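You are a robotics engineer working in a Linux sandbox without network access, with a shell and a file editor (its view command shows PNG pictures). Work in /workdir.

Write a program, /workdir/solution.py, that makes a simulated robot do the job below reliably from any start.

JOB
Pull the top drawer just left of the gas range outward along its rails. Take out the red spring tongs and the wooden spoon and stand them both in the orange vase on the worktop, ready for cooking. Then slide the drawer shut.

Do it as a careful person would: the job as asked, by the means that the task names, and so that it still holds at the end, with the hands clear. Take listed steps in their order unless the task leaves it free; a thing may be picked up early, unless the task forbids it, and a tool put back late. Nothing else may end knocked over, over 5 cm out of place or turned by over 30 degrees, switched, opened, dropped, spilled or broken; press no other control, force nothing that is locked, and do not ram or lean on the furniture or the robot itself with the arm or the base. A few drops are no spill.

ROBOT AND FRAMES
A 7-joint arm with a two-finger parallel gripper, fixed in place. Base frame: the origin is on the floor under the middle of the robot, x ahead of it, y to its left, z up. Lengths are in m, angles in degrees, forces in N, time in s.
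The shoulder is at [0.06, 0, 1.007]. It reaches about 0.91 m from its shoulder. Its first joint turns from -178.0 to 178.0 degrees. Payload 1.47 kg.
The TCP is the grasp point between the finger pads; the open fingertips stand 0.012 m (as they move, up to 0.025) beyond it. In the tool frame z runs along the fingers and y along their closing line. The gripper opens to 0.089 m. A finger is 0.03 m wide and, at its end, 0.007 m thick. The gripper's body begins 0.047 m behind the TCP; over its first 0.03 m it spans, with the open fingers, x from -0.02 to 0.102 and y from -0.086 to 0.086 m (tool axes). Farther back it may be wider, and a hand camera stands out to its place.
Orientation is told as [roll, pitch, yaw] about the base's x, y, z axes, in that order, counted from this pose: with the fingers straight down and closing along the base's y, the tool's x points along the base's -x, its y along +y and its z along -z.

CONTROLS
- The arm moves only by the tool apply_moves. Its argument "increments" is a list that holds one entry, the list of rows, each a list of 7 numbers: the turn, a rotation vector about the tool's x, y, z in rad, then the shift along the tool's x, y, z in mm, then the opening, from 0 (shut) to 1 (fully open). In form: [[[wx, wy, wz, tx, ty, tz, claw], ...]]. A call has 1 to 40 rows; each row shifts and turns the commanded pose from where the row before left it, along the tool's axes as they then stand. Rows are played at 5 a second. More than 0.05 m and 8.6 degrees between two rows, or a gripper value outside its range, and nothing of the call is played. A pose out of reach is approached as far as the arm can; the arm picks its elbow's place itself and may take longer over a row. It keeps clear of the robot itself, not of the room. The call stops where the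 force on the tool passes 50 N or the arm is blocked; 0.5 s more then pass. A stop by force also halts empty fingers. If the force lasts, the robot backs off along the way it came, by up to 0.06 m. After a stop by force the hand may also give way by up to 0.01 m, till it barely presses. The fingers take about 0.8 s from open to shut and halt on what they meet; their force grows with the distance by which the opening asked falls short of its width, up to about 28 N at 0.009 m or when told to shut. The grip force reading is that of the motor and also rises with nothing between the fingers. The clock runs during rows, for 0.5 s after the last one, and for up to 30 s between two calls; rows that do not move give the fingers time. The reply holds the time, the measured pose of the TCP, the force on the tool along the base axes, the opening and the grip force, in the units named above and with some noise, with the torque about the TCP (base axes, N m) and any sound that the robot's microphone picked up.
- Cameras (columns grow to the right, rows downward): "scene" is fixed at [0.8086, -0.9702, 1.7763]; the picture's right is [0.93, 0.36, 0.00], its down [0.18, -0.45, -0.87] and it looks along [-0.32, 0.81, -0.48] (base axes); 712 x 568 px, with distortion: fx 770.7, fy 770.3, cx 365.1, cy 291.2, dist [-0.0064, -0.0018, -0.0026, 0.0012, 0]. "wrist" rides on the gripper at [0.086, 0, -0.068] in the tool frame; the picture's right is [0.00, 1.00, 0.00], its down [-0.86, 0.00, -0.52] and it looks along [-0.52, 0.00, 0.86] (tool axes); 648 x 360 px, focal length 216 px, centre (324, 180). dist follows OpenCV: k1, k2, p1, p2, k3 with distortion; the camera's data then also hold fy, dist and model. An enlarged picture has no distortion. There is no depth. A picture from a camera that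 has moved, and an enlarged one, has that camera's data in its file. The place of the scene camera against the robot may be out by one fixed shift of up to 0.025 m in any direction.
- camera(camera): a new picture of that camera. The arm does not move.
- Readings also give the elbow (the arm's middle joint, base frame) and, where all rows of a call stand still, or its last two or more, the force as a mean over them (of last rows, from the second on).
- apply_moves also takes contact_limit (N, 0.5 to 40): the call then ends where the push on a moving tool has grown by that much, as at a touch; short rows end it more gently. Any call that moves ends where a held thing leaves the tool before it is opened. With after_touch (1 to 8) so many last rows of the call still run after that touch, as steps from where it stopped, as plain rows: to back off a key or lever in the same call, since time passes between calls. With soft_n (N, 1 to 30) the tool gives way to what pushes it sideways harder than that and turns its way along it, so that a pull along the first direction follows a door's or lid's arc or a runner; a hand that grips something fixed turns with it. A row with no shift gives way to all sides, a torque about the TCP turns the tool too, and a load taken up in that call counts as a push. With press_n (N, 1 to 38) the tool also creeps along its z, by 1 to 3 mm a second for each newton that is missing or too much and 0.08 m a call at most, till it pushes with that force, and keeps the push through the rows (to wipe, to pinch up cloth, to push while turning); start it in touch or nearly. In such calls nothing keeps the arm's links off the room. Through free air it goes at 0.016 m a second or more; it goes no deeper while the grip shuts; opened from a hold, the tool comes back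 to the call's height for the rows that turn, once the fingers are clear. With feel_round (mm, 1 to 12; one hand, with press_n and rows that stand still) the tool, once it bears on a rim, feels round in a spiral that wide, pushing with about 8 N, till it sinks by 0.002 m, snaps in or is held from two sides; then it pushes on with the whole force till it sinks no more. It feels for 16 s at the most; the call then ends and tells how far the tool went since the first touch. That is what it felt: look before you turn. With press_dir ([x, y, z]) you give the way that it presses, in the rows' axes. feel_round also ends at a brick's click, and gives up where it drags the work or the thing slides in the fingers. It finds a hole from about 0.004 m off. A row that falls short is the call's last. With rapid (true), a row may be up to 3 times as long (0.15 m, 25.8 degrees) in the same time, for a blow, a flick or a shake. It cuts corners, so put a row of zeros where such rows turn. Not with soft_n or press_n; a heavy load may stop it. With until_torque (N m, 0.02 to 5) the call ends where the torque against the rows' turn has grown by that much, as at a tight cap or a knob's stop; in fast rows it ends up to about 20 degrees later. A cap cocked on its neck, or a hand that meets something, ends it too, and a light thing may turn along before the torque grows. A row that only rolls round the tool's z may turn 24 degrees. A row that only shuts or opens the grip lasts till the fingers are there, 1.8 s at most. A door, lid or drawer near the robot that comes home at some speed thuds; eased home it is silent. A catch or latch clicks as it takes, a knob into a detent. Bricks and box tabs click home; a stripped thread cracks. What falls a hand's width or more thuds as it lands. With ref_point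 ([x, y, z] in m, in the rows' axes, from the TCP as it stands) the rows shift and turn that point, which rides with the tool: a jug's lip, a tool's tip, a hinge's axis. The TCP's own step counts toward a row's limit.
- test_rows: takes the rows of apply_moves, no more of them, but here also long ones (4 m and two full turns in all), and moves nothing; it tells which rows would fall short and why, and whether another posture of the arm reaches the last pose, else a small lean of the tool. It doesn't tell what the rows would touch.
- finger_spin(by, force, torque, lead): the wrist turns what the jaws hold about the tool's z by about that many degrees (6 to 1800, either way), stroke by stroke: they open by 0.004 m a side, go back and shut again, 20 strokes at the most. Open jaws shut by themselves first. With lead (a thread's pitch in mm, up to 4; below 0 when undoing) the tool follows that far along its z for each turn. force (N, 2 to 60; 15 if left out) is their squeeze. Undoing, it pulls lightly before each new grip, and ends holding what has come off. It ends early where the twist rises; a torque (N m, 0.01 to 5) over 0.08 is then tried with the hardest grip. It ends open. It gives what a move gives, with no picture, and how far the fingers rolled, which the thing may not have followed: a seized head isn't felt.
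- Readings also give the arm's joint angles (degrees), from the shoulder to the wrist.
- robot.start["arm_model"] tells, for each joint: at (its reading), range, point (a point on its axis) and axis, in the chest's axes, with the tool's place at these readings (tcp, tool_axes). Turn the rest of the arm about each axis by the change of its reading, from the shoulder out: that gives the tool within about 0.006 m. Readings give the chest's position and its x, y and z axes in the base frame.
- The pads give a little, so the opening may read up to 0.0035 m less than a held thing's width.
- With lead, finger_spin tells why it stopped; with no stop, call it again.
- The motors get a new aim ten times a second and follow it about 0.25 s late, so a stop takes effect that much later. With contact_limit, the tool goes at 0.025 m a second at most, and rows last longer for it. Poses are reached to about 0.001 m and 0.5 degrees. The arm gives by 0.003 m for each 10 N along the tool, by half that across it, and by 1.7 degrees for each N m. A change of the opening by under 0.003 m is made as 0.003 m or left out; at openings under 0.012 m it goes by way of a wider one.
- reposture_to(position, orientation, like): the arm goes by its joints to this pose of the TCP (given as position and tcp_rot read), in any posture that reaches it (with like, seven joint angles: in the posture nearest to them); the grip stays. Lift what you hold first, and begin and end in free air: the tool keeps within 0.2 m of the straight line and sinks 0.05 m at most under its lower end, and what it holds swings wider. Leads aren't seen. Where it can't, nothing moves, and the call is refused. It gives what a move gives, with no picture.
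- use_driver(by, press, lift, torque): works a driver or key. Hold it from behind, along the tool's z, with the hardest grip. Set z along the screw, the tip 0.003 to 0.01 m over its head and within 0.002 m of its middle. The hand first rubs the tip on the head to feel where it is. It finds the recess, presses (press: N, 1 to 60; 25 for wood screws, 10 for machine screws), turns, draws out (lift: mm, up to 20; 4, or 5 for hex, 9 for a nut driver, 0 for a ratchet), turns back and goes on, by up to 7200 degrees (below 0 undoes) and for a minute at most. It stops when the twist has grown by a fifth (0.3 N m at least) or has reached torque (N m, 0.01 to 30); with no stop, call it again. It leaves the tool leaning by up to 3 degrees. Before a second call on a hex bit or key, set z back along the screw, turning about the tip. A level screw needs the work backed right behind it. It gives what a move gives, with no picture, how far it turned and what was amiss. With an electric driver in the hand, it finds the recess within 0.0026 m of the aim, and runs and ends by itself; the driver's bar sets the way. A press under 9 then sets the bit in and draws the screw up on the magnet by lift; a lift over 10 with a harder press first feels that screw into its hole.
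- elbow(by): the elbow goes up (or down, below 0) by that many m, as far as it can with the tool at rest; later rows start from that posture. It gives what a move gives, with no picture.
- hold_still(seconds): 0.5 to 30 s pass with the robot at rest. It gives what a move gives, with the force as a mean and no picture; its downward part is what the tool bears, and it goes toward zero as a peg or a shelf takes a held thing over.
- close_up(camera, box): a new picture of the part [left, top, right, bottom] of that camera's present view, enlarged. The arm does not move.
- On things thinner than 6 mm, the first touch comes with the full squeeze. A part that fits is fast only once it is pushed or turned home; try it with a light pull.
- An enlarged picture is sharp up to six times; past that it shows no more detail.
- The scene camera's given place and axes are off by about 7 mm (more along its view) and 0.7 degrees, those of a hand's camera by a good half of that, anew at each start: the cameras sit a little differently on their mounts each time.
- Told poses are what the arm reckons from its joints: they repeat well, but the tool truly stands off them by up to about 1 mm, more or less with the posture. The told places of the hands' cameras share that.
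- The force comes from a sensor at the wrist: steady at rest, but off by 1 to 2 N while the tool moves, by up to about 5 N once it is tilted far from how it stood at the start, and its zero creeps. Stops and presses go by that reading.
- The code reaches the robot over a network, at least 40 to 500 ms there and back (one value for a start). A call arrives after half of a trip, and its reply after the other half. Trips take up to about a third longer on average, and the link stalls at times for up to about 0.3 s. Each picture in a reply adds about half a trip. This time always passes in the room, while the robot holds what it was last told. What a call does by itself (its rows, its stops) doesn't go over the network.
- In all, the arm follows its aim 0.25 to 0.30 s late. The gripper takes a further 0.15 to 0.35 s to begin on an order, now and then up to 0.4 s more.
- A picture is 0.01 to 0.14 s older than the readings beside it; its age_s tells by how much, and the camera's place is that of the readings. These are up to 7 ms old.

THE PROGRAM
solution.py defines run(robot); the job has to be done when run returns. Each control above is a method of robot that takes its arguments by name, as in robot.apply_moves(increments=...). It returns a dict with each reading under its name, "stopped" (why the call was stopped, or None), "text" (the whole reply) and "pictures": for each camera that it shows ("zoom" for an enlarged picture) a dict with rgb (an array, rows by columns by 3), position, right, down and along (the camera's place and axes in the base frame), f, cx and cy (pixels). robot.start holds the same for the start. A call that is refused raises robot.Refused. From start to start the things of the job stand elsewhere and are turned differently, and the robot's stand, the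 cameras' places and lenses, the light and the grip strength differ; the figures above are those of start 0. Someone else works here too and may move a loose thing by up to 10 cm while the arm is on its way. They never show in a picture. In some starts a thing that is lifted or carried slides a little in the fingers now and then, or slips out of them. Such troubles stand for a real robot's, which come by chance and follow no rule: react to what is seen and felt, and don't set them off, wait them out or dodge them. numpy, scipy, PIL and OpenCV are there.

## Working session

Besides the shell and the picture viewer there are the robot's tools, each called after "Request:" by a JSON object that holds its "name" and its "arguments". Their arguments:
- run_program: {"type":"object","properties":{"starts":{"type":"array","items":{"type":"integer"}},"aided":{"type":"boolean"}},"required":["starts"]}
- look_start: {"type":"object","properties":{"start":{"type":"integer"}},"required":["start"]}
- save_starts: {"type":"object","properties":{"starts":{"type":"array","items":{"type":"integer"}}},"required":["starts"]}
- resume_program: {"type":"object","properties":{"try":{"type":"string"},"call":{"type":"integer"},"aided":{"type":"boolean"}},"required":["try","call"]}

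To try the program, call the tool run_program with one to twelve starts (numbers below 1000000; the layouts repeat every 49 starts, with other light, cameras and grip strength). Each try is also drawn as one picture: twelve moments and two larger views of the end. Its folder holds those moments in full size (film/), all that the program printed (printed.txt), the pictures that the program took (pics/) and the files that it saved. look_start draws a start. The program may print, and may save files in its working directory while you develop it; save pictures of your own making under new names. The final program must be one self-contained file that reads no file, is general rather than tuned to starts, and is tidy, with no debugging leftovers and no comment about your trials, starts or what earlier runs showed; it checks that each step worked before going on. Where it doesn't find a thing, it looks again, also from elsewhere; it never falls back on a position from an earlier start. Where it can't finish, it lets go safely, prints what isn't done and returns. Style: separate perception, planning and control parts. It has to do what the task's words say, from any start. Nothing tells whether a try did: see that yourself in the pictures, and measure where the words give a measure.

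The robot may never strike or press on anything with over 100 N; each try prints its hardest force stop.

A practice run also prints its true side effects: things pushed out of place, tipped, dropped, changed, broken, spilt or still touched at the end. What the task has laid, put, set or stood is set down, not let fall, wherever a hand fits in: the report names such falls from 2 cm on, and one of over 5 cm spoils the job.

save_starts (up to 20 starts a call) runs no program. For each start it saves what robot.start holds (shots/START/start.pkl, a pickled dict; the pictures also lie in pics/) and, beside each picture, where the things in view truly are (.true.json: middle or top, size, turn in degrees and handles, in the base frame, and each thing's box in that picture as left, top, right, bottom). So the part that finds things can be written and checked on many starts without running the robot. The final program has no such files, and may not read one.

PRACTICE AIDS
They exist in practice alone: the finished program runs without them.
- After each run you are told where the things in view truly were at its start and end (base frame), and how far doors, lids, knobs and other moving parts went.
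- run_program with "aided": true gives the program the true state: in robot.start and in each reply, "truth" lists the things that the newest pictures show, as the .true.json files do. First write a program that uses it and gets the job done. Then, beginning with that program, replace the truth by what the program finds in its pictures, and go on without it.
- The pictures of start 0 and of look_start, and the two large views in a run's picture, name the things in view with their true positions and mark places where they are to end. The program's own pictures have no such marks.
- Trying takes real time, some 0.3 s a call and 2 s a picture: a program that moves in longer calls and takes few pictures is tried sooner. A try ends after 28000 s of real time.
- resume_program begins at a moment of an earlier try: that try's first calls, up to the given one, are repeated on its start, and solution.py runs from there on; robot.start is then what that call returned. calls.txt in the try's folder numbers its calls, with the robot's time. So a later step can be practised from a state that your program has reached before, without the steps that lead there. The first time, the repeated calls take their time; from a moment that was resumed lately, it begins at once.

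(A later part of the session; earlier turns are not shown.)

```bash
cd /workdir && cat src/30_view.py src/34_things.py
```

```text
# ======================================================================
# Perception: pictures
# ======================================================================

def search(score, spans, steps, rounds=4):
    """The numbers within plus or minus the spans that score best, found on ever finer grids, and their score."""
    steps = np.array(steps, float)
    reach = np.round(np.array(spans) / steps)
    best = np.zeros(len(steps))
    for _ in range(rounds):
        axes = [np.arange(-count, count + 1) * step for count, step in zip(reach, steps)]
        trials = best + np.stack(np.meshgrid(*axes), -1).reshape(-1, len(steps))
        scores = np.concatenate([score(part) for part in np.array_split(trials, len(trials) // 500 + 1)])
        best, steps, reach = trials[np.argmax(scores)], steps / 2.5, np.minimum(reach, 2)
    return best, scores.max()


def ramp(values, low, high):
    return np.clip((values - low) / (high - low), 0, 1)


def box_corners(low, high):
    return np.array(list(product(*zip(low, high))), float)


class View:
    """A picture with its camera, and how deep each pixel sees before something known is in the way."""

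    def __init__(self, picture, tool=None, width=None):
        self.rgb = np.asarray(picture["rgb"])
        axes = np.column_stack([picture["right"], picture["down"], picture["along"]])
        self.camera = Pose(np.array(picture["position"], float), Rotation.from_matrix(axes).as_matrix())
        self.focal = np.array([picture["f"], picture.get("fy", picture["f"])], float)
        self.centre = np.array([picture["cx"], picture["cy"]], float) - 0.5
        self.dist = np.array(picture.get("dist", np.zeros(5)), float)
        self.size = np.array(self.rgb.shape[1::-1])
        self.tool, self.width = tool, width
        self.doubt = 0.004 if tool is None else 0.0008
        self.depth = np.full(self.rgb.shape[:2], np.inf, np.float32)

    def correct(self, error):
        """Puts the camera where it truly is: shifted along its own axes and rolled about its line of sight."""
        self.camera = self.camera.carry(Pose(error[:3], turn(error[3] * UP)))

    def project(self, points):
        """Pixels and depths of the points; those behind the camera land far outside the picture."""
        local = self.camera.to_local(points)
        flat = local[..., :2] / np.maximum(local[..., 2:], 1e-4)
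        if self.dist.any():
            k1, k2, p1, p2, k3 = self.dist
            x, y = np.moveaxis(np.clip(flat, -2, 2), -1, 0)
            square = x * x + y * y
            scale = 1 + square * (k1 + square * (k2 + square * k3))
            flat = np.stack([x * scale + 2 * p1 * x * y + p2 * (square + 2 * x * x),
                             y * scale + 2 * p2 * x * y + p1 * (square + 2 * y * y)], -1)
        return np.where(local[..., 2:] > 1e-3, flat * self.focal + self.centre, -1e4), local[..., 2]

    def rays(self, pixels):
        """The way that each pixel's ray goes for one unit of depth."""
        flat = (np.asarray(pixels, float) - self.centre) / self.focal
        return np.concatenate([flat, np.ones_like(flat[..., :1])], -1) @ self.camera.R.T

    def sample(self, image, points):
        """The image's values at the points, and which points the picture shows."""
        pixels, depths = self.project(points)
        inside = ((pixels >= 0) & (pixels <= self.size - 1)).all(-1)
        x, y = np.moveaxis(np.clip(pixels, 0, self.size - 1), -1, 0)
        values = ndimage.map_coordinates(image, [y, x], order=1, mode="nearest")
        return values, inside & (depths < self.depth[(y + 0.5).astype(int), (x + 0.5).astype(int)])

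    def cover_hull(self, corners, depth=None):
        """Notes what a small convex body hides."""
        pixels, depths = self.project(corners)
        if (depths > 0.004).sum() > 2:
            patch = np.zeros(self.depth.shape, np.uint8)
            cv2.fillConvexPoly(patch, cv2.convexHull(np.round(pixels[depths > 0.004]).astype(np.int32)), 1)
            np.minimum(self.depth, depths.min() if depth is None else depth, out=self.depth, where=patch > 0)

    def cover_spheres(self, spheres):
        circle = np.array([heading(angle) for angle in np.arange(10) * np.pi / 5])
        for *centre, radius in spheres:
            self.cover_hull(centre + radius * circle @ tool_axes(centre - self.camera.p, [0.3, 0.2, 1]).T)

    def cover_boxes(self, frame, boxes):
        """Notes what boxes hide, which are told in the frame's axes."""
        rays = self.rays(np.stack(np.meshgrid(*map(np.arange, self.size)), -1)) @ frame.R + 1e-9
        for box in boxes:
            low, high = (np.array(box) - frame.to_local(self.camera.p))[:, None, None] / rays
            enters, leaves = np.minimum(low, high).max(-1), np.maximum(low, high).min(-1)
            np.minimum(self.depth, enters, out=self.depth, where=(enters < leaves) & (enters > 0))

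    def cover_hand(self):
        for corners in finger_hulls(self.width):
            self.cover_hull(self.tool.to_base(corners))

    def cover_tongs(self, pose):
        """Leaves out the pixels of the tongs, whose arms could be taken for the spoon's handle."""
        for side in (-1, 1):
            corners = box_corners((0, -0.005, -0.012), (TONGS.length, 0.005, 0.012))
            corners[:, 1] += side * tongs_spread(corners[:, 0])
            self.cover_hull(pose.to_base(corners), 0.0)

    def cover_vase(self, vase):
        """Leaves out the vase's pixels, against which nothing red or wooden can be told."""
        circle = np.array([heading(angle) for angle in np.arange(16) * np.pi / 8])
        rings = [vase + (radius + 0.004) * circle + height * UP for height, radius in VASE_PROFILE]
        for lower, upper in zip(rings, rings[1:]):
            self.cover_hull(np.vstack([lower, upper]), 0.0)

    def cover_kitchen(self, kitchen):
        self.cover_boxes(kitchen.frame, [((WORKTOP_EDGE_U, WORKTOP_END_V, FRONT_TOP_Z), (0.7, 1.5, WORKTOP_Z))])
        drawer = kitchen.frame.shifted(-kitchen.pull * kitchen.u)
        self.cover_boxes(drawer, DRAWER_PARTS["front"] + DRAWER_PARTS["walls"])
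        self.cover_vase(kitchen.vase)
        if TONGS.name in kitchen.standing:
            self.cover_tongs(kitchen.standing[TONGS.name].pose)

    @cached_property
    def grey(self):
        return cv2.GaussianBlur(self.rgb.mean(2).astype(np.float32), (0, 0), 0.7)

    @cached_property
    def logs(self):
        """The logarithms of red, green and blue, whose differences do not change with the light's strength."""
        return np.log(cv2.GaussianBlur(self.rgb.astype(np.float32), (0, 0), 0.6) + 5).transpose(2, 0, 1)

    @cached_property
    def warmth(self):
        """How much redder than green each pixel is, beyond what the picture's white surfaces are."""
        red, green, blue = self.logs
        return red - green - np.median((red - green)[blue >= np.percentile(blue, 85)])

    @cached_property
    def white(self):
        """From 0 to 1, how like the picture's white surfaces each pixel is; wood counts as dark."""
        red, _, blue = self.logs
        lightest = blue >= np.percentile(blue, 92)
        tint = red - blue - np.median((red - blue)[lightest])
        return ramp(blue - np.median(blue[lightest]) - 3 * np.maximum(tint - 0.12, 0), -1.1, -0.1)

    @cached_property
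    def orange(self):
        return ramp(self.warmth, 0.14, 0.36) * ramp(self.grey, 12, 25)


def finger_hulls(width):
    """Corners, in the tool frame, of the bodies that the hand camera sees of its own gripper."""
    half, tip = width / 2, fingertip_reach(width)
    hulls = [box_corners((-0.04, -0.04, -0.056), (0.0375, 0.04, -0.0495))]
    for side in (-1, 1):
        hulls += [box_corners((-0.016, half, tip - 0.046), (0.016, half + 0.008, tip + 0.001)) * [1, side, 1],
                  box_corners((-0.016, half + 0.002, tip - 0.046), (0.017, half + 0.012, tip - 0.018)) * [1, side, 1],
                  box_corners((-0.016, half + 0.003, tip - 0.075), (0.02, half + 0.022, tip - 0.037)) * [1, side, 1],
                  box_corners((-0.016, half + 0.003, tip - 0.075), (0.02, half + 0.04, tip - 0.052)) * [1, side, 1]]
    return hulls


@lru_cache(maxsize=None)
def blank_view(width):
    """What the hand camera could see, in the tool's frame."""
    right, down, along = WRIST_AXES.T
    view = View({"rgb": np.zeros((*WRIST_SIZE[::-1], 3), np.uint8), "position": CAMERA_PLACE,
                 "right": right, "down": down, "along": along,
                 "f": 1.08 * WRIST_FOCAL, "cx": WRIST_SIZE[0] / 2, "cy": WRIST_SIZE[1] / 2},
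                Pose(np.zeros(3), np.eye(3)), width)
    view.cover_hand()
    return view


def shown_share(tool, points, width):
    """How many of the points the hand camera would show with the tool at this pose."""
    view = blank_view(round(width, 2))
    return view.sample(view.depth, tool.to_local(points))[1].mean()


class Outline(NamedTuple):
    """Points along edges, each with the direction to the edge's lighter side."""
    points: np.ndarray
    sides: np.ndarray

    @classmethod
    def of(cls, *edges):
        """From edges given as first point, last point, number of points and direction."""
        return cls(np.vstack([np.linspace(first, last, count) for first, last, count, _ in edges]),
                   np.vstack([np.tile(unit(side), (count, 1)) for _, _, count, side in edges]))

    def flanks(self, reach):
        return np.array([self.points + reach * self.sides, self.points - reach * self.sides])


def contrast(view, image, flanks):
    """How much lighter the image is on the first of flanks[..., 2, point] than on the second; 0 where unseen."""
    values, shown = view.sample(image, flanks)
    return (values[..., 0, :] - values[..., 1, :]) * shown.all(-2), shown.all(-2)


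def finger_outline(width):
    half, tip = width / 2 + 0.0005, fingertip_reach(width) - 0.0002
    near, far, back = 0.015, -0.015, half + 0.0065
    one = Outline.of(((near, half + 0.002, tip), (near, back - 0.001, tip), 6, (0, 0, 1)),
                     ((near - 0.004, half, tip), (far + 0.005, half, tip), 8, (0, -1, 0)),
                     ((far, half, tip - 0.006), (far, half, tip - 0.03), 8, (0, -1, 0)),
                     ((near, back, tip - 0.002), (near, back, tip - 0.015), 6, (0, 1, 0)))
    return Outline(*(np.vstack([part, part * [1, -1, 1]]) for part in one))


def hand_camera_error(views):
    """The hand camera's shift (in its own axes) and roll on its mount, from where it sees the fingers.

    Also tells how clearly the fainter of the two fingers stands out.
    """
    def steps(errors):
        total = 0
        for view in views:
            told = view.camera.to_local(view.tool.to_base(finger_outline(view.width).flanks(0.0005)))
            seen = told - errors[:, None, None, :3]
            seen = seen - errors[:, 3, None, None, None] * np.cross(UP, seen)
            total = total + contrast(view, view.grey, view.camera.to_base(seen))[0]
        return total.reshape(len(errors), 2, -1).mean(-1)

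    def score(errors):
        return np.sqrt(np.maximum(steps(errors), 0) + 5).sum(1) * (1 - 150 * (errors ** 2).sum(1))

    rough = search(score, [0.011, 0.011, 0.012, 0], [0.0007, 0.0007, 0.002, 1], 1)[0]
    error = rough + search(lambda changes: score(rough + changes),
                           [0.001, 0.001, 0.002, 0.018], [0.0005, 0.0005, 0.001, 0.006])[0]
    return error, steps(error[None]).min()


# ======================================================================
# Perception: the utensils
# ======================================================================

class Looks:
    """How a utensil is told in a picture.

    Its coloured parts are strips of ribs (x, y, z, half the width, half the height) and ends (x, y, z, way outward,
    weight). The colour is a function of the logarithms of red, green and blue that is higher on it than around it,
    by about the step.
    """

    def __init__(self, strips, ends, colour, step):
        self.ribs, self.ends = np.vstack(strips), np.array(ends, float)
        self.slopes = np.vstack([np.gradient(strip, strip[:, 0], axis=0) for strip in strips])
        self.colour, self.step = colour, step


def strip(x, half_width, half_height, y=0.0, z=0.0):
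    return np.column_stack(np.broadcast_arrays(x, y, z, half_width, half_height))


def oval(x, middle, half_length):
    return np.sqrt(1 - ((x - middle) / half_length) ** 2)


def spoon_looks():
    handle, bowl = np.arange(0.012, 0.21, 0.008), np.arange(0.224, 0.295, 0.007)
    radius = 0.0064 - 0.0078 * handle
    return Looks([strip(handle, radius, radius), strip(bowl, 0.024 * oval(bowl, 0.257, 0.042), 0.005, z=0.003)],
                 [(0.0, 0, 0, -1, 4), (0.299, 0, 0.004, 1, 3)],
                 lambda red, green, blue: red - (green + blue) / 2 - 3 * ramp(red - green, 0.8, 1.3), 0.15)


def tongs_looks():
    arm, paddle = np.arange(0.05, 0.18, 0.009), np.arange(0.236, 0.275, 0.006)
    strips = [strip(x, 0.002, half_height, side * tongs_spread(x)) for side in (-1, 1)
              for x, half_height in ((arm, 0.0095), (paddle, 0.015 * oval(paddle, 0.258, 0.028)))]
    ends = [(x, side * tongs_spread(x), 0, way, 1.5)
            for x, way in ((0.184, 1), (0.228, -1), (0.28, 1)) for side in (-1, 1)]
    return Looks(strips + [strip([0.006, 0.0225], [0.007, 0.008], [0.003, 0.009])], ends + [(0.0, 0, 0, -1, 3)],
                 lambda red, green, blue: red - green, 0.45)


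def turner_looks():
    handle, stem, blade = np.arange(0.015, 0.12, 0.008), np.arange(0.13, 0.225, 0.012), np.arange(0.25, 0.32, 0.008)
    return Looks([strip(handle, 0.010, 0.008), strip(stem, 0.0045, 0.003), strip(blade, 0.036, 0.002)],
                 [(-0.002, 0, 0, -1, 4), (0.326, 0, 0, 1, 2)], lambda red, green, blue: blue - 1.5 * red, 0.35)


LOOKS = {SPOON.name: spoon_looks(), TONGS.name: tongs_looks(), TURNER.name: turner_looks()}


def rib_spans(ribs, eye):
    """The direction across each rib as it is seen from the eye, and half its width that way."""
    across = unit(np.cross(eye - ribs[:, :3], [1, 0, 0]))
    return across, np.linalg.norm(across[..., 1:] * ribs[:, 3:], axis=-1, keepdims=True)


class Sighting(NamedTuple):
    """A utensil's pose, with the weight of its marks that show clearly and of those that could."""
    pose: Pose
    clear: float
    shown: float

    @property
    def sure(self):
        return self.clear > max(0.45 * self.shown, 8)

    @property
    def merit(self):
        return self.clear - 0.55 * self.shown


class Matcher:
    """Fits poses of one kind of utensil to pictures. A posing is a function that makes poses of rows of numbers."""

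    def __init__(self, kind, views):
        self.kind, self.looks, self.views = kind, LOOKS[kind.name], views
        self.images = [self.looks.colour(*view.logs) for view in views]

    def _marks(self, view, image, p, R, slack):
        """For each pose, the weight of the ribs and ends that show clearly, and the weight of those that could."""
        ribs, ends = self.looks.ribs, self.looks.ends
        eye = np.einsum("ni,nij->nj", view.camera.p - p, R)[:, None]
        centres, (across, half) = ribs[:, :3], rib_spans(ribs, eye)
        slack = max(slack, 1.2 * np.linalg.norm(eye[0, 0] - centres.mean(0)) / view.focal[0])
        pairs = [[centres + side * across * np.maximum(half - slack, 0), centres + side * across * (half + slack)]
                 for side in (-1, 1)]
        tips, outward = ends[:, :3], 1.3 * slack * np.outer(ends[:, 3], [1, 0, 0])
        pairs.append([np.broadcast_to(tips + sign * outward, (len(p), *tips.shape)) for sign in (-1, 1)])
        flanks = np.stack([np.concatenate(part, 1) for part in zip(*pairs)], 1)
        steps, shown = contrast(view, image, flanks @ R.transpose(0, 2, 1)[:, None] + p[:, None, None])
        left, right, tip = np.split(np.tanh(steps / self.looks.step), [len(ribs), 2 * len(ribs)], 1)
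        left_shown, right_shown, tip_shown = np.split(shown, [len(ribs), 2 * len(ribs)], 1)
        squareness = 1 - unit(eye - np.vstack([centres, tips]))[..., 0] ** 2
        weights = squareness * np.hstack([2.0 * (left_shown & right_shown), ends[:, 4] * tip_shown])
        clear = np.hstack([np.minimum(left, right) + 0.25 * np.abs(left - right), tip])
        return (weights * clear).sum(1), weights.sum(1)

    def evidence(self, p, R, slack, shifts=None):
        shifts = np.zeros((len(self.views), 3)) if shifts is None else shifts
        return np.sum([self._marks(view, image, p + shift, R, slack)
                       for view, image, shift in zip(self.views, self.images, shifts)], 0)

    def sighting(self, posing, numbers, shifts=None):
        p, R = posing(numbers[None])
        return Sighting(Pose(p[0], R[0]), *map(float, self.evidence(p, R, 0.003, shifts)[:, 0]))

    def fit(self, posing, spans, steps, doubt=1.0, reach=2):
        """The numbers within the spans that fit best, found on grids."""
        spans, steps, best, usual = np.array(spans), np.array(steps), np.zeros(len(spans)), 0.5

        def score(numbers, slack):
            clear, shown = self.evidence(*posing(numbers), slack)
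            return clear - usual * shown - doubt * ((numbers / spans) ** 2).sum(1)

        for slack, span, step in ((0.003, spans, steps), (0.0012, reach ** 2 * steps / 2, steps / 2)):
            best = best + search(lambda changes: score(best + changes, slack), span, step, 2)[0]
            clear, shown = self.evidence(*posing(best[None]), 0.0012)
            usual = 0.85 * clear[0] / max(shown[0], 1)
        return best

    def _edges(self, view, image, pose, reach):
        """Points of the outline in the utensil's frame, each with the plane through the camera in which it shows.

        A plane is given by its normal, which is the longer the more exactly the edge can be told.
        """
        looks, eye = self.looks, pose.to_local(view.camera.p)
        here, next_to = (np.vstack([ribs[:, :3] + side * np.multiply(*rib_spans(ribs, eye)) for side in (-1, 1)])
                         for ribs in (looks.ribs, looks.ribs + 0.001 * looks.slopes))
        across = rib_spans(looks.ribs, eye)[0]
        points = np.vstack([here, looks.ends[:, :3]])
        tangents = np.vstack([next_to - here, np.cross(looks.ends[:, :3] - eye, [1, 0, 0])])
        outward = np.vstack([-across, across, np.outer(looks.ends[:, 3], [2, 0, 0])])
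        pixel = np.linalg.norm(eye - points, axis=1) / view.focal[0]
        offsets = np.linspace(-reach, reach, 41)
        tried = points[:, None] + offsets[:, None] * outward[:, None]
        flank = (np.maximum(pixel, 0.0004)[:, None] * outward)[:, None]
        steps, shown = contrast(view, image, pose.to_base(np.stack([tried - flank, tried + flank], 1)))
        best = np.argmax(steps * (1 - 0.3 * (offsets / reach) ** 2), 1)
        normals = unit(np.cross(tried[np.arange(len(points)), best] - eye, tangents))
        clarity = ramp(steps.max(1) / looks.step, 0.25, 0.8) * shown.all(1)
        return points, normals @ pose.R.T * (clarity / np.hypot(0.0007, 0.7 * pixel))[:, None]

    def refine(self, posing, numbers, doubts):
        """The Sighting that the edges near the outline make of the numbers, each expected within its doubt of zero.

        Each camera is allowed to be a little off its place, too.
        """
        doubts = np.concatenate([doubts, np.repeat([view.doubt for view in self.views], 3)])
        count, state = len(numbers), np.pad(numbers, (0, 3 * len(self.views)))

        def poses(state):
            p, R = posing(state[None, :count])
            return [Pose(p[0] + shift, R[0]) for shift in state[count:].reshape(-1, 3)]

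        def misses(state, edges):
            parts = [np.arcsinh(((pose.to_base(points) - view.camera.p) * normals).sum(1))
                     for view, pose, (points, normals) in zip(self.views, poses(state), edges)]
            return np.concatenate(parts + [state / doubts])

        for reach, doubted in ((0.004, 1.5), (0.003, 0.5), (0.002, 0)):
            edges = [self._edges(view, image, pose, reach + doubted * view.doubt)
                     for view, image, pose in zip(self.views, self.images, poses(state))]
            state = least_squares(misses, state, x_scale=doubts, ftol=1e-3, args=(edges,)).x
        return self.sighting(posing, state[:count], state[count:].reshape(-1, 3))


def fit_lying(matcher, thing, span, place=None):
    """A lying utensil's pose near the one given, which may shift by the span and turn about a place along it."""
    pivot = np.array([thing.kind.length / 2 if place is None else place, 0, 0])

    def posing(numbers):
        R = turn(numbers[:, 2:] * UP) @ thing.pose.R
        return thing.pose.to_base(pivot + np.pad(numbers[:, :2], ((0, 0), (0, 1)))) - R @ pivot, R

    return matcher.sighting(posing, matcher.fit(posing, [3 * span, span, 6 * span], [0.004, 0.002, 0.016]))


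def ridge_marks(maps, shift, step):
    """From -1 to 1, how far each cell of the maps stands out from the two that lie the shift away; 0 where unseen."""
    marks = 0
    for values, shown in maps:
        sides = np.maximum(np.roll(values, shift, (0, 1)), np.roll(values, -shift, (0, 1)))
        raised = cv2.dilate(ramp(values - sides, 0, step).astype(np.float32), np.ones((3, 3)))
        marks = marks + (2 * raised - 1) * (shown & np.roll(shown, shift, (0, 1)) & np.roll(shown, -shift, (0, 1)))
    return marks


def find_lying(views, kind, kitchen, support):
    """The surest Sighting of a utensil that lies on the drawer's floor or on the worktop, or None."""
    if support == "floor":
        level, low, high = TRAY_FLOOR_Z, (TRAY_U - kitchen.pull, -TRAY_HALF), (0.56 - kitchen.pull, TRAY_HALF)
    else:
        level, low, high = WORKTOP_Z, (-0.1, WORKTOP_END_V - 0.1), (0.62, 0.5)
    cell, matcher = 0.002, Matcher(kind, views)
    cells = np.stack(np.meshgrid(*(np.arange(first - 0.02, last + 0.02, cell) for first, last in zip(low, high))), -1)
    points = kitchen.frame.to_base(np.pad(cells, ((0, 0), (0, 0), (0, 1)), constant_values=level + kind.rest))
    maps = [view.sample(image, points) for view, image in zip(views, matcher.images)]
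    ribs = matcher.looks.ribs[matcher.looks.ribs[:, 3] <= 0.01]
    spots = np.vstack([ribs[:, :2], [(-0.012, 0), (-0.02, 0), (-0.028, 0)]]) - (kind.length / 2, 0)
    weights = np.concatenate([np.ones(len(ribs)), np.full(3, -0.5)])
    flank, reach = max(np.median(ribs[:, 3]) + 0.005, 0.01), int((kind.length / 2 + 0.035) / cell)
    guesses = []
    for angle in np.radians(np.arange(0, 360, 3)):
        axes = turn(angle * UP)[:2, :2]
        marks = ridge_marks(maps, np.round(axes[::-1, 1] * flank / cell).astype(int), matcher.looks.step)
        kernel = np.zeros((2 * reach + 1,) * 2, np.float32)
        columns, rows = np.round(spots @ axes.T / cell).astype(int).T + reach
        np.add.at(kernel, (rows, columns), weights)
        room = np.abs(axes[:, 0]) * (kind.length / 2 - 0.012)
        fits = ((cells > low + room) & (cells < high - room)).all(-1)
        scores = np.where(fits, cv2.filter2D(marks, -1, kernel, borderType=cv2.BORDER_CONSTANT), 0)
        best = np.unravel_index(np.argmax(scores), scores.shape)
        guesses.append((scores[best], angle, points[best]))
    peaks = [guess for before, guess, after in zip(guesses[-1:] + guesses, guesses, guesses[1:] + guesses)
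             if guess[0] >= max(before[0], after[0], 2)]
    sightings = [fit_lying(matcher, Thing.lying(kind, middle, kitchen.angle + angle, level), 0.008)
                 for _, angle, middle in sorted(peaks, key=lambda guess: -guess[0])[:5]]
    return max((sighting for sighting in sightings if sighting.sure), key=lambda sighting: sighting.merit, default=None)


def fit_held(views, kind, tool, held):
    """The Sighting of a utensil that may have slid along the pads, or swivelled between them, since it was gripped."""
    pinch = np.array([0.0, 0.0, held.to_base([np.dot(-held.p, held.R[:, 0]), 0, 0])[2]])
    axis = held.R[:, 0]

    def slid(usual, numbers):
        numbers = usual + np.pad(numbers, ((0, 0), (0, 6 - numbers.shape[1])))
        slide, sink, swivel, aside, skew, roll = numbers.T[..., None]
        turns = turn(swivel * [0, 1, 0]) @ turn(skew * held.R[:, 2] + roll * axis)
        p = pinch + sink * UP + aside * [0, 1, 0] + (turns @ (held.p + slide * axis - pinch)[..., None])[..., 0]
        return tool.to_base(p), tool.R @ turns @ held.R

    matcher, expected, sightings = Matcher(kind, views), tool.to_base(held.p), []
    for sunk, sink_doubt in ((0.0, 0.0015), (0.015, 0.004)):
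        usual = np.array([0, sunk, 0, 0, 0, 0])
        doubts = [0.015, sink_doubt, 0.1, 0.0005, 0.02, 0.02 if kind is TONGS else 0.15]
        posing = partial(slid, usual)
        guesses = [np.zeros(3)] + [Matcher(kind, [view]).fit(posing, [0.06, 0.009, 0.5], [0.005, 0.003, 0.025], 4.0)
                                   for view in views]
        sightings += [matcher.refine(posing, np.pad(guess, (0, 3)), doubts) for guess in guesses]
    return max(sightings, key=lambda sighting: sighting.merit - 150 * np.linalg.norm(sighting.pose.p - expected))


def disc(radius, step):
    """Points of a square grid that lie within the radius."""
    cells = np.arange(-radius // step, radius // step + 2) * step
    return [(x, y) for x, y in product(cells, cells) if np.hypot(x, y) <= radius]


def standing_poses(vase, numbers):
    """Poses of a utensil in the vase.

    They are given by its offsets (ahead and aside) at the neck and at the foot, its foot's rise and the way it faces.
    """
    ahead, aside = turn(numbers[:, 5:] * UP).transpose(2, 0, 1)[:2]
    neck = vase + numbers[:, 0:1] * ahead + numbers[:, 1:2] * aside + (VASE_NECK_Z - WORKTOP_Z) * UP
    foot = vase + numbers[:, 2:3] * ahead + numbers[:, 3:4] * aside + (VASE_FLOOR_Z - WORKTOP_Z + numbers[:, 4:5]) * UP
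    axis = unit(neck - foot)
    side = unit(np.cross(ahead, axis))
    return foot, np.stack([axis, side, np.cross(axis, side)], -1)


def fit_leaning_tongs(matcher, vase, pose):
    """The Sighting of tongs, near the pose, that lean freely: with both arms against the vase's neck."""
    lean = pose.R[:, 2] * -np.sign(pose.R[2, 2])
    usual = np.array([0.0085, 0, -0.016, 0, -0.003, np.arctan2(lean[1], lean[0])])
    free = np.eye(6)[[2, 3, 5]]
    start = matcher.fit(lambda numbers: standing_poses(vase, usual + numbers @ free),
                        [0.02, 0.01, 0.3], [0.004, 0.003, 0.05])
    return matcher.refine(lambda numbers: standing_poses(vase, usual + numbers), start @ free,
                          [0.001, 0.001, 0.008, 0.004, 0.0007, 0.3])


def find_standing(views, kind, vase):
    """The Sighting of a utensil that stands in the vase, or None."""
    matcher = Matcher(kind, views)
    facings = np.radians(np.arange(0, 180, 30 if kind is SPOON else 12))
    trials = np.array([(*neck, *foot, rise, facing) for neck, foot, rise, facing
                       in product(disc(kind.prop + 0.003, 0.006), disc(0.033, 0.009), (0.0, 0.025), facings)])
    clear, shown = np.concatenate([matcher.evidence(*standing_poses(vase, part), 0.006)
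                                   for part in np.array_split(trials, len(trials) // 400)], 1)
    steps = np.array([0.003, 0.003, 0.005, 0.005, 0.008, 0.1])
    posing = partial(standing_poses, vase)
    doubts = [kind.prop / 2, kind.prop / 2, 0.02, 0.02, 0.01, 10]
    starts = [trial + matcher.fit(lambda numbers: posing(trial + numbers), steps, steps, 0.1, 1)
              for trial in trials[np.argsort(0.3 * shown - clear)[:4]]]
    sightings = [matcher.refine(posing, start, doubts) for start in starts]
    best = max((sighting for sighting in sightings if sighting.sure), key=lambda sighting: sighting.merit, default=None)
    leaning = best and kind is TONGS and fit_leaning_tongs(matcher, vase, best.pose)
    return leaning if leaning and leaning.merit > best.merit - 0.15 * best.shown else best


def find_each(kinds, views, find):
    """The utensils, by name, that the function finds; the tongs' pixels are left out for those after them."""
    things = {}
    for kind in kinds:
        sighting = find(views, kind)
        if sighting:
            things[kind.name] = Thing(kind, sighting.pose)
            for view in views if kind is TONGS else ():
                view.cover_tongs(sighting.pose)
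    return things
```

```bash
cd /workdir && cat src/47_utensil_plans.py
```

```text
# ======================================================================
# Planning: the utensils
# ======================================================================

FINGERTIP_GAP = 0.001
PLAIN_COST = 7.0
HOVER_STEP = 3
NUDGE = 0.004
OPENING_ROOM = 0.008


class Grip(NamedTuple):
    """The tool's pose in a lying utensil's frame, and the utensil's pose in the tool's frame once it is held."""
    tool: Pose
    held: Pose
    opening: float
    width: float
    firm: bool
    cost: float

    def loaded_shape(self, kind):
        return np.vstack([hand_shape(self.width), self.held.place(kind.shape)])


class Move(NamedTuple):
    """Taking a utensil up and putting it down.

    With no place to be laid, it is stood in the vase; with no way to carry it, it is dragged.
    """
    grip: Grip
    pick: Visit
    carry: list
    put: Visit
    laid: Thing


def holds(kind, place):
    """Where the jaws can close at this place along a utensil: offset, angle, opening, width, firmness and cost.

    The pads lie flat on one arm of the tongs, but meet both arms together only with their edges.
    The spoon pivots easily in a grip on the very end of its handle.
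    """
    if kind is SPOON:
        return [(0.0, 0.0, 0.026, 0.012, True, 400 * max(0.025 - place, 0))] if place < 0.21 else []
    spread = tongs_spread(place)
    both = [(0.0, 0.0, 2 * spread + 0.024, 0.018, False, 2.0)]
    opening, cost = min(0.006 + spread, 0.024), 1200 * max(0.016 - spread, 0)
    single = [(side * spread, side * TONGS_SPLAY, opening, 0.005, True, cost) for side in (-1, 1)]
    return both * (spread < 0.016) + single * (spread > 0.014)


def utensil_grips(kind, places, tilts=(0, 10, 20, 30, 42), rolls=(0, 12, 24)):
    """Grips from above: tilted along the utensil, rolled about it, and with the camera on either side."""
    tilts, rolls = (np.radians(np.union1d(angles, np.negative(angles))) for angles in (tilts, rolls))
    grips = []
    for place, tilt, side, roll in product(map(float, places), tilts, (-1, 1), rolls):
        upright = tool_axes([-np.sin(tilt), 0, -np.cos(tilt)], [side, 0, 0])
        for offset, angle, opening, width, firm, cost in holds(kind, place):
            square, axes = turn(angle * UP) @ upright, turn(angle * UP) @ turn([roll, 0, 0]) @ upright
            corners = np.array([(x, y * (span / 2 + 0.007), fingertip_reach(span))
                                for x in (-0.015, 0.015) for y in (-1, 1) for span in (opening, width)]) @ axes.T
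            depth = max(FINGERTIP_GAP - kind.rest - corners[:, 2].min(), 0.003) / -axes[2, 2]
            bite = (fingertip_reach(width) - depth) * np.cos(tilt) + 0.015 * abs(np.sin(tilt))
            if bite > 0.003:
                contact, lever = np.array([place, offset, 0]), abs(place - kind.balance)
                cost += (0.06 * tilt ** 2 / kind.rest + 4 * abs(roll) + 5 * lever + 30 * max(lever - 0.08, 0)
                         + 300 * max(0.006 - bite, 0))
                grips.append(Grip(Pose(contact - depth * axes[:, 2], axes),
                                  Pose(contact - depth * square[:, 2], square).inverse(), opening, width, firm, cost))
    return sorted(grips, key=lambda grip: grip.cost)


def way_up(motion, thing, tool, shape, loaded):
    """A clear way from a grip on a lying utensil into free air, with its cost, or None.

    The tool rises a little, may then draw forward or aside and raise the near end, and climbs out.
    """
    kitchen = motion.kitchen
    ends = thing.ends
    far_end = ends[np.argmax(ends @ kitchen.u)]
    inward = -np.sign(kitchen.frame.to_local(tool.p)[1]) * kitchen.v
    choices = np.array(list(product((0.035, 0.016), (0, 0.03, 0.06, 0.09, 0.12, 0.16), (0, 0.025),
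                                    np.radians((0, 18, 36) if loaded else (0,)), (0, 0.45, 1.0))))
    plainness = choices @ [-10, 3, 8, 1.0, 0.3] + 0.35
    rising, drawing, climbing = (np.clip((np.arange(13) - first) / count, 0, 1)[:, None]
                                 for first, count in ((0, 2), (2, 4), (6, 6)))
    top = WORKTOP_Z + (0.06 if loaded else 0.0)
    ignore = (thing.kind.name, thing.support)
    start_gap = min(motion.path_gap([tool], shape, ignore=ignore), 0.008)
    best = None
    for batch in np.array_split(np.argsort(plainness), len(choices) // 12):
        if best and best[1] < plainness[batch[0]]:
            break
        rise, forward, aside, pitch, slant = choices[batch].T[..., None, None]
        turns = turn((drawing * pitch * kitchen.v).reshape(-1, 3)).reshape(len(batch), -1, 3, 3)
        climb = np.maximum(top - thing.level - rise, 0.06) * (1 if loaded else 0.7)
        p = (far_end + turns @ (tool.p - far_end) + rising * rise * UP
             + drawing * (aside * inward - forward * kitchen.u) + climbing * climb * (UP - slant * kitchen.u))
        R = turns @ tool.R
        gaps = motion.hand_gaps(p.reshape(-1, 3), R.reshape(-1, 3, 3), shape, ignore=ignore).reshape(len(batch), -1)
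        needs = np.minimum(start_gap - 0.002 + 0.0015 * np.maximum(np.arange(13) - 3, 0), 0.007)
        needs[-1] = 0.02
        costs = plainness[batch] + 80 * np.maximum(0.02 - gaps[:, 4:].min(1), 0) + 1e3 * (gaps < needs).any(1)
        k = int(np.argmin(costs))
        if costs[k] < (best[1] if best else 1e3):
            best = [Pose(*pose) for pose in zip(p[k], R[k])], costs[k]
    return best


def grip_gap(motion, thing, grip):
    """Clearance of the open hand at a grip, or a negative number if it cannot get there."""
    kitchen, tool = motion.kitchen, thing.pose.carry(grip.tool)
    if not motion.arm.may_reach(tool):
        return -1.0
    shape = hand_shape(grip.opening)
    points = tool.to_base(shape[:, :3])
    lowest = (points[:, 2] - shape[:, 3]).min() - thing.level
    own = (sphere_gaps(points, thing.spheres[:, :3], thing.spheres[:, 3]) - shape[:, 3]).min()
    if lowest < -0.002 or own < 0.001 or (points[shape[:, 2] < -0.03, 2] < thing.level + 0.03).any():
        return -1.0
    return (kitchen.gaps(points[None], ignore=(thing.kind.name, thing.support)) - shape[:, 3]).min()


def ground_visits(motion, thing, grip, taking):
    """Ways to take a lying utensil up, or to lay it down, with this grip."""
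    gap = grip_gap(motion, thing, grip)
    if gap < 0.003:
        return []
    tool, empty, loaded = thing.pose.carry(grip.tool), hand_shape(grip.opening), grip.loaded_shape(thing.kind)
    empty_way = way_up(motion, thing, tool, empty, False)
    loaded_way = empty_way and way_up(motion, thing, tool, loaded, True)
    if not loaded_way:
        return []
    cost = 120 * max(0.012 - gap, 0) + empty_way[1] + loaded_way[1]
    if taking:
        return motion.visits([empty_way[0][::-1]], [loaded_way[0]], empty, loaded, [cost], 24)
    return motion.visits([loaded_way[0][::-1]], [empty_way[0]], loaded, empty, [cost], 24)


def standing_ways(facing, slant, rooms):
    """For each room, a utensil's positions and axes from beside the vase's mouth, thin end first, to its floor.

    A room is three points: where the thin end enters the neck, where the utensil passes the neck in the end,
    and where it stands. The utensil enters along the slant.
    """
    entry, neck, foot = np.moveaxis(rooms, 1, 0)[:, :, None]
    hover = (VASE_TOP_Z + 0.025 - VASE_NECK_Z) / slant[2]
    nearing = [(back, hover, 0) for back in np.linspace(0.09, 0, HOVER_STEP + 1)]
    entering = [(0, 0.025, 0), (0, -0.01, 0)] + [(0, 0, share) for share in (0.3, 0.55, 0.8, 1)]
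    backs, heights, shares = np.array(nearing + entering).T[..., None]
    through = entry + shares ** 2 * (neck - entry)
    axis = unit(slant + np.minimum(1.6 * shares, 1) * (unit(through - foot) - slant))
    back = unit(axis * (axis @ facing)[..., None] - facing)
    reach = heights - shares * np.linalg.norm(through - foot, axis=-1, keepdims=True)
    return through + reach * axis - backs * facing, np.stack([axis, np.cross(back, axis), back], -1)


def crowding(kitchen, p, R):
    """A cost for how close the spoon and the fingers on it come to the tongs and to snags along ways p[way, step]."""
    tongs = kitchen.standing.get(TONGS.name)
    others = np.vstack([kitchen.snags] + ([tongs.pose.place(tongs_shape(1.5))] if tongs else []))
    if len(others) == 0:
        return 0.0
    last = p.shape[1] - 1
    p, R = (np.concatenate([part, (part[:, 1:] + part[:, :-1]) / 2], 1).astype(np.float32) for part in (p, R))
    local = (others[:, :3].astype(np.float32) - p[..., None, :]) @ R
    along, out, radii = local[..., 0], np.hypot(local[..., 1], local[..., 2]), others[:, 3] + 0.006
    foot, shaft = ((np.hypot(along - np.clip(along, 0.006, end), out) - radii).min((1, 2)) for end in (0.02, 0.22))
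    hand, tool = hand_shape(0.012), Pose(np.array([0.195, 0, 0.019]), FINGERS_DOWN)
    upper = np.vstack([SPOON.shape[SPOON.shape[:, 0] > 0.22], tool.place(hand[hand[:, 2] > -0.03])])
    top = (sphere_gaps(local[:, :, ::3], upper[:, :3], upper[:, 3]) - others[::3, 3]).min((1, 2))
    sweep = tool.place(OPENING_SWEEP)
    opening = (sphere_gaps(local[:, last], sweep[:, :3], sweep[:, 3]) - others[:, 3]).min(1)
    feet = np.linalg.norm((p[:, last] - tongs.pose.p)[:, :2], axis=1) if tongs else FAR
    return (250 * np.maximum(0.009 - foot, 0) + 300 * np.maximum(0.008 - shaft, 0) + 120 * np.maximum(0.008 - top, 0)
            + 120 * np.maximum(OPENING_ROOM - opening, 0) + 60 * np.maximum(0.04 - feet, 0))


def rooms_in_vase(kitchen, kind, facing, slant):
    """The best rooms, each with its cost, for a utensil to lean toward the hand, away from it or to either side."""
    neck, floor = (np.array([*kitchen.vase[:2], z]) for z in (VASE_NECK_Z, VASE_FLOOR_Z))
    if kind is TONGS:
        return [(np.array([neck, neck + 0.003 * facing, floor - 0.015 * facing]), 0.0)]

    def ring(radius, count):
        return [radius * turn(angle * UP) @ facing for angle in np.arange(count) * 2 * np.pi / count]

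    offsets = np.array([(share * aside, aside, foot) for share, aside, foot
                        in product((0, 0.7), [0 * UP, *ring(0.008, 8), *ring(0.016, 12)], ring(0.026, 12))])
    rooms = offsets + [neck, neck, floor]
    p, R = standing_ways(facing, slant, rooms)
    costs = 25 * np.linalg.norm(offsets[:, 0], axis=1) + crowding(kitchen, p[:, 2:], R[:, 2:])
    lean = (offsets[:, 1] - offsets[:, 2]) @ np.column_stack([facing, np.cross(UP, facing)])
    quarters = np.round(np.arctan2(lean[:, 1], lean[:, 0]) / (np.pi / 2)) % 4
    best = [np.argmin(np.where(quarters == quarter, costs, np.inf)) for quarter in range(4)]
    return [(rooms[k], costs[k]) for k in best]


def vase_rooms(motion, kind):
    """Ways into the vase: the direction in which the hand faces it, the utensil's poses and the cost."""
    outward = unit((motion.kitchen.vase - motion.arm.shoulder) * [1, 1, 0])
    ways = []
    for swing, lean in product(np.radians(np.arange(-100, 101, 20)), (0.0, 0.25, 0.5)):
        facing, slant = turn(swing * UP) @ outward, unit(UP - lean * unit(outward + motion.kitchen.u))
        for room, cost in rooms_in_vase(motion.kitchen, kind, facing, slant):
            p, R = standing_ways(facing, slant, room[None])
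            ways.append((facing, [Pose(*pose) for pose in zip(p[0], R[0])], cost + 0.3 * swing ** 2 + 1.5 * lean))
    least = min(cost for _, _, cost in ways)
    return [(facing, poses, cost - least) for facing, poses, cost in ways]


def vase_visits(motion, kind, grip, rooms):
    """Ways to stand a held utensil in the vase, beside what stands there already and in the scene camera's sight."""
    kitchen = motion.kitchen
    hand, loaded = hand_shape(grip.width), grip.loaded_shape(kind)
    opened = hand_shape(FULL_OPENING if kind is SPOON else grip.opening)
    tool, standing = grip.held.inverse(), tuple(kitchen.standing)
    options = []
    for facing, poses, cost in rooms:
        way = [pose.carry(tool) for pose in poses]
        clear = way[-1].shifted(0.035 * poses[-1].R[:, 2])
        away = [way[-1]] + [clear.shifted(rise * UP - back * facing)
                            for back, rise in ((0, 0), (0.03, 0), (0.055, 0), (0.08, 0.02))]
        gap = min(motion.path_gap(way, hand, ignore=standing), motion.path_gap(away, opened, ignore=standing),
                  motion.path_gap(way, loaded, ignore=("vase", "worktop", *standing)) - 0.01,
                  motion.path_gap(way[:HOVER_STEP + 1], loaded, ignore=standing) + 0.002)
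        if gap < 0.003:
            continue
        nudge = min(motion.path_gap(way + away[:2], hand), motion.path_gap(way[:HOVER_STEP + 1], loaded))
        if nudge > -NUDGE:
            options.append((cost + 100 * max(0.012 - min(gap, nudge), 0) + 150 * max(0.003 - nudge, 0), way, away))
    costs, ways_in, ways_out = zip(*sorted(options, key=lambda option: option[0])[:30]) if options else ((), (), ())
    visits = motion.visits(ways_in, ways_out, loaded, opened, costs, 6) if options else []
    if not visits:
        return []
    watched = kitchen.vase + np.arange(0.03, 0.3, 0.04)[:, None] * UP
    hidden = motion.hidden_share(np.array([visit.postures[HOVER_STEP] for visit in visits]), hand, watched)
    p, R = stacked([visit.way_in[HOVER_STEP] for visit in visits])
    end_on = np.maximum(0.5 - np.abs((unit(p - motion.scene_camera) * R[:, :, 1]).sum(1)), 0)
    return sorted((visit._replace(cost=visit.cost + cost) for visit, cost in zip(visits, 1.5 * (hidden + end_on))),
                  key=lambda visit: visit.cost)


def room_to_open(motion, way):
    """The first pose, on the way off the standing spoon, at which the jaws can open fully without meeting the tongs."""
    poses = subdivide(way, 0.004)[:9]
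    clear = motion.hand_gaps(*stacked(poses), OPENING_SWEEP, ignore=(SPOON.name, "vase")) > OPENING_ROOM
    return poses[np.argmax(clear)] if clear.any() else poses[-1]


def exposure(motion, way, kind, grip):
    """How far a carried utensil travels where neither the drawer nor the worktop would catch it."""
    kitchen = motion.kitchen
    q = np.concatenate([np.linspace(first, second, 8) for first, second in zip(way, way[1:])])
    p, R = motion.arm.tool_at(q)
    u, v, z = kitchen.frame.to_local(p + R @ grip.held.to_base([kind.balance, 0, 0])).T
    caught = (u > 0.1 - kitchen.pull) & (v > -0.16) & (v < np.where(u > 0.03, 0.3, 0.16)) & (z < 1.35)
    return (np.linalg.norm(np.diff([u, v, z]), axis=0) * ~caught[1:]).sum()


def best_move(motion, now, kind, choices, laid=None):
    """The cheapest of (grip, picks, puts) between which a clear way exists, or None."""
    pairs = [(grip.cost + pick.cost + put.cost + 0.6 * np.linalg.norm(pick.last - put.first)
              + 0.1 * np.linalg.norm(pick.first - now), grip, pick, put)
             for grip, picks, puts in choices for pick in picks[:12] for put in puts[:40]]
    best = None
    for cost, grip, pick, put in sorted(pairs, key=lambda pair: pair[0])[:10]:
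        if best and best[0] < cost:
            break
        carry = motion.route(pick.last, put.first, grip.loaded_shape(kind))
        if carry:
            detour = np.linalg.norm(np.diff(carry, axis=0), axis=1).sum() - np.linalg.norm(pick.last - put.first)
            cost += 0.6 * detour + 4 * exposure(motion, carry, kind, grip)
            if not best or cost < best[0]:
                best = cost, Move(grip, pick, carry, put, laid)
    return best


def lying_gap(kitchen, thing):
    spheres = thing.spheres
    return (kitchen.gaps(spheres[None, :, :3], ignore=(thing.kind.name, thing.support)) - spheres[:, 3]).min()


def places_in_front(kitchen, thing):
    """Places in the drawer that are nearer its front, or farther from its side, than the utensil; the freest first."""
    straight = kitchen.angle + np.pi * (thing.pose.R[:, 0] @ kitchen.u < 0)
    middle = thing.ends.mean(0)
    places = []
    for short, aside in product((0, 0.03, 0.06, 0.09), (0, -0.015, 0.015, -0.03, 0.03, 0.045)):
        v = kitchen.frame.to_local(middle)[1] + aside
        goal = kitchen.at(TRAY_U + 0.02 + short + thing.kind.length / 2 - kitchen.pull, v, middle[2])
        laid = Thing.lying(thing.kind, goal, straight, thing.level)
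        gain = (middle - goal) @ kitchen.u + (abs(v - aside) > 0.11) * (abs(v - aside) - abs(v))
        if gain > 0.028:
            places.append((20 * short + 4 * abs(aside) + 12 * max(abs(v) - 0.07, 0)
                           + 40 * max(0.02 - lying_gap(kitchen, laid), 0), laid))
    return sorted(places, key=lambda place: place[0])


def places_on_worktop(motion, thing):
    """Free places on the worktop to lay a utensil, the handiest first."""
    kitchen, kind = motion.kitchen, thing.kind
    along = thing.pose.R[:, 0]
    places = []
    for u, v, angle in product((0.05, 0.09, 0.13, 0.19, 0.25), np.arange(-0.15, 0.26, 0.05), np.arange(12) * np.pi / 6):
        laid = Thing.lying(kind, kitchen.at(u, v, 0), kitchen.angle + angle, WORKTOP_Z)
        foot, head = kitchen.frame.to_local(laid.ends)[:, 0]
        gap = lying_gap(kitchen, laid)
        if gap > 0.025 and head > 0.045 and foot > (-0.05 if kind is SPOON else 0.03):
            reach = np.linalg.norm(laid.ends.mean(0) - motion.arm.shoulder)
            places.append((8 * max(reach - 0.5, 0) + 0.4 * (1 - along @ laid.pose.R[:, 0]) + 25 * max(0.07 - gap, 0)
                           + 15 * max(0.03 - foot, 0), laid))
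    return sorted(places, key=lambda place: place[0])


def slides_freely(kitchen, thing, poses):
    """Whether a lying utensil passes through the poses without coming up against anything."""
    least = min(lying_gap(kitchen, thing), 0.006) - 0.002
    return all(lying_gap(kitchen, Thing(thing.kind, pose)) > least for pose in poses)


def drag_places(motion, thing):
    """Places to which a utensil can be dragged over what it lies on, the handiest first."""
    kitchen = motion.kitchen
    places = places_in_front(kitchen, thing) if thing.support == "floor" else places_on_worktop(motion, thing)
    return (laid for _, laid in places if np.linalg.norm(laid.ends - thing.ends, axis=1).max() > 0.02
            and slides_freely(kitchen, thing, between(thing.pose, laid.pose, 8)))


def drag_move(motion, now, thing, grip, laid):
    """The cost and the move that drag a utensil over what it lies on, or None."""
    gap = min(grip_gap(motion, thing, grip), grip_gap(motion, laid, grip))
    if gap < 0.003:
        return None
    shape = hand_shape(grip.opening)
    first, last = thing.pose.carry(grip.tool), laid.pose.carry(grip.tool)
    drag = subdivide([first, last], 0.02, 7.0)
    if (motion.path_gap(drag, shape, ignore=(thing.kind.name, thing.support)) < 0.003
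            or not slides_freely(motion.kitchen, thing, [pose.carry(grip.tool.inverse()) for pose in drag])):
        return None
    coming, going = way_up(motion, thing, first, shape, False), way_up(motion, laid, last, shape, False)
    if not (coming and going):
        return None
    cost = 120 * max(0.012 - gap, 0) + coming[1] + going[1] + grip.cost
    visits = motion.visits([coming[0][::-1]], [drag + going[0]], shape, shape, [cost], 24)
    if not visits:
        return None
    visit = min(visits, key=lambda visit: visit.cost + 0.1 * np.linalg.norm(visit.first - now))
    return visit.cost, Move(grip, visit._replace(way_out=drag), None, visit._replace(way_out=going[0]), laid)


class UtensilPlanner:
    """Plans how one utensil gets into the vase: at once, or after it is laid where it can be gripped better."""

    def __init__(self, motion, kind):
        self.motion, self.kind = motion, kind
        self.standing_grips = utensil_grips(kind, (0.19, 0.20) if kind is SPOON else (0.195, 0.205, 0.25))
        self.moving_grips = utensil_grips(kind, np.arange(0.035, 0.26, 0.02))
        self.rooms, self.stands = [], {}

    def widen(self):
        """Adds the grips that lie between the usual ones."""
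        more = utensil_grips(self.kind, np.arange(0.015, 0.26, 0.01), (5, 15, 25, 36, 48), (0, 7, 18, 30))
        self.moving_grips = sorted(self.moving_grips + more, key=lambda grip: grip.cost)

    def _stands(self, grip):
        key = tuple(np.round([*grip.held.p, *grip.held.R[:, 0]], 2))
        if key not in self.stands:
            self.stands[key] = vase_visits(self.motion, self.kind, grip, self.rooms)
        return self.stands[key]

    def _picks(self, thing, grips):
        """The grips that can take the utensil as it lies, each with its ways to do so."""
        for grip in grips:
            picks = ground_visits(self.motion, thing, grip, True)
            if picks:
                yield grip, picks

    def _standing_choices(self, thing, enough, grips):
        choices = ((grip, picks, self._stands(grip)) for grip, picks in self._picks(thing, grips))
        return list(islice((choice for choice in choices if choice[2]), enough))

    def direct(self, now, thing):
        """The cost and the move that stand the utensil in the vase, or None."""
        return best_move(self.motion, now, self.kind, self._standing_choices(thing, 10, self.standing_grips))

    def _standing_cost(self, laid):
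        """Roughly what it costs to stand the utensil in the vase once it lies at this place."""
        plain = [grip for grip in self.standing_grips if abs(grip.tool.R[1, 2]) < 0.1 and grip.cost < 3]
        return min((grip.cost + picks[0].cost + stands[0].cost
                    for grip, picks, stands in self._standing_choices(laid, 2, plain)), default=np.inf)

    def drag(self, now, thing):
        """The move that drags the utensil to a handier place, with its cost and that of the rest, or None."""
        places = list(islice(drag_places(self.motion, thing), 24))
        grips = [grip for grip in self.moving_grips if places and grip_gap(self.motion, thing, grip) > 0.003]
        halfway = []
        for laid in places:
            moves = filter(None, (drag_move(self.motion, now, thing, grip, laid) for grip in grips))
            cost, move = min(islice(moves, 5), key=lambda option: option[0], default=(0, None))
            if move:
                rest = self._standing_cost(laid)
                option = cost + min(rest + 2, PLAIN_COST + 1), move
                if rest < np.inf or thing.support == "floor":
                    return option
                halfway.append(option)
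        return halfway[0] if halfway else None

    def relay(self, now, thing):
        """The move that lays the utensil on the worktop, with its cost and that of the rest, or None."""
        takes = list(islice(self._picks(thing, [grip for grip in self.moving_grips if grip.firm]), 6))
        if not takes:
            return None
        moves = []
        for cost, laid in places_on_worktop(self.motion, thing):
            if all(grip_gap(self.motion, laid, grip) < 0.003 for grip, _ in takes):
                continue
            cost += self._standing_cost(laid)
            if cost == np.inf:
                continue
            choices = [(grip, picks, ground_visits(self.motion, laid, grip, False)) for grip, picks in takes]
            move = best_move(self.motion, now, self.kind, choices, laid)
            if move:
                moves.append((move[0] + cost + 2, move[1]))
                if len(moves) == 3:
                    break
        return min(moves, key=lambda move: move[0], default=None)

    def shun(self, grip):
        """Makes a grip that has failed less likely to be chosen again."""
        for grips in (self.standing_grips, self.moving_grips):
            grips[:] = [other._replace(cost=other.cost + 2) if other.tool is grip.tool else other for other in grips]
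            grips.sort(key=lambda other: other.cost)

    def next_move(self, now, thing):
        """The plainest sure move: into the vase, else dragged to a handier place, else laid on the worktop."""
        self.rooms, self.stands = vase_rooms(self.motion, self.kind), {}
        cost, move = self.direct(now, thing) or (np.inf, None)
        if thing.support == "floor" or not move:
            for plan in (self.drag, self.relay):
                if cost > PLAIN_COST:
                    cost, move = min((cost, move), plan(now, thing) or (cost, move), key=lambda option: option[0])
        return move


def stand_held(motion, now, kind, grip):
    """The move that stands a utensil in the vase which is in the hand already, or None."""
    stands = vase_visits(motion, kind, grip, vase_rooms(motion, kind))
    move = best_move(motion, now, kind, [(grip, [Visit(now[None], [], [], 0)], stands)])
    return move and move[1]


def lay_held(motion, now, thing, grip):
    """The move that lays a utensil on the worktop which is in the hand already, or None."""
    tips = grip.tool.place(hand_shape(grip.opening))
    rise = max(-thing.kind.rest - (tips[:, 2] - tips[:, 3]).min(), 0)
    for _, place in places_on_worktop(motion, thing)[:60]:
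        laid = Thing(thing.kind, place.pose.shifted(rise * UP))
        move = best_move(motion, now, thing.kind,
                         [(grip, [Visit(now[None], [], [], 0)], ground_visits(motion, laid, grip, False))], laid)
        if move:
            return move[1]
    return None
```

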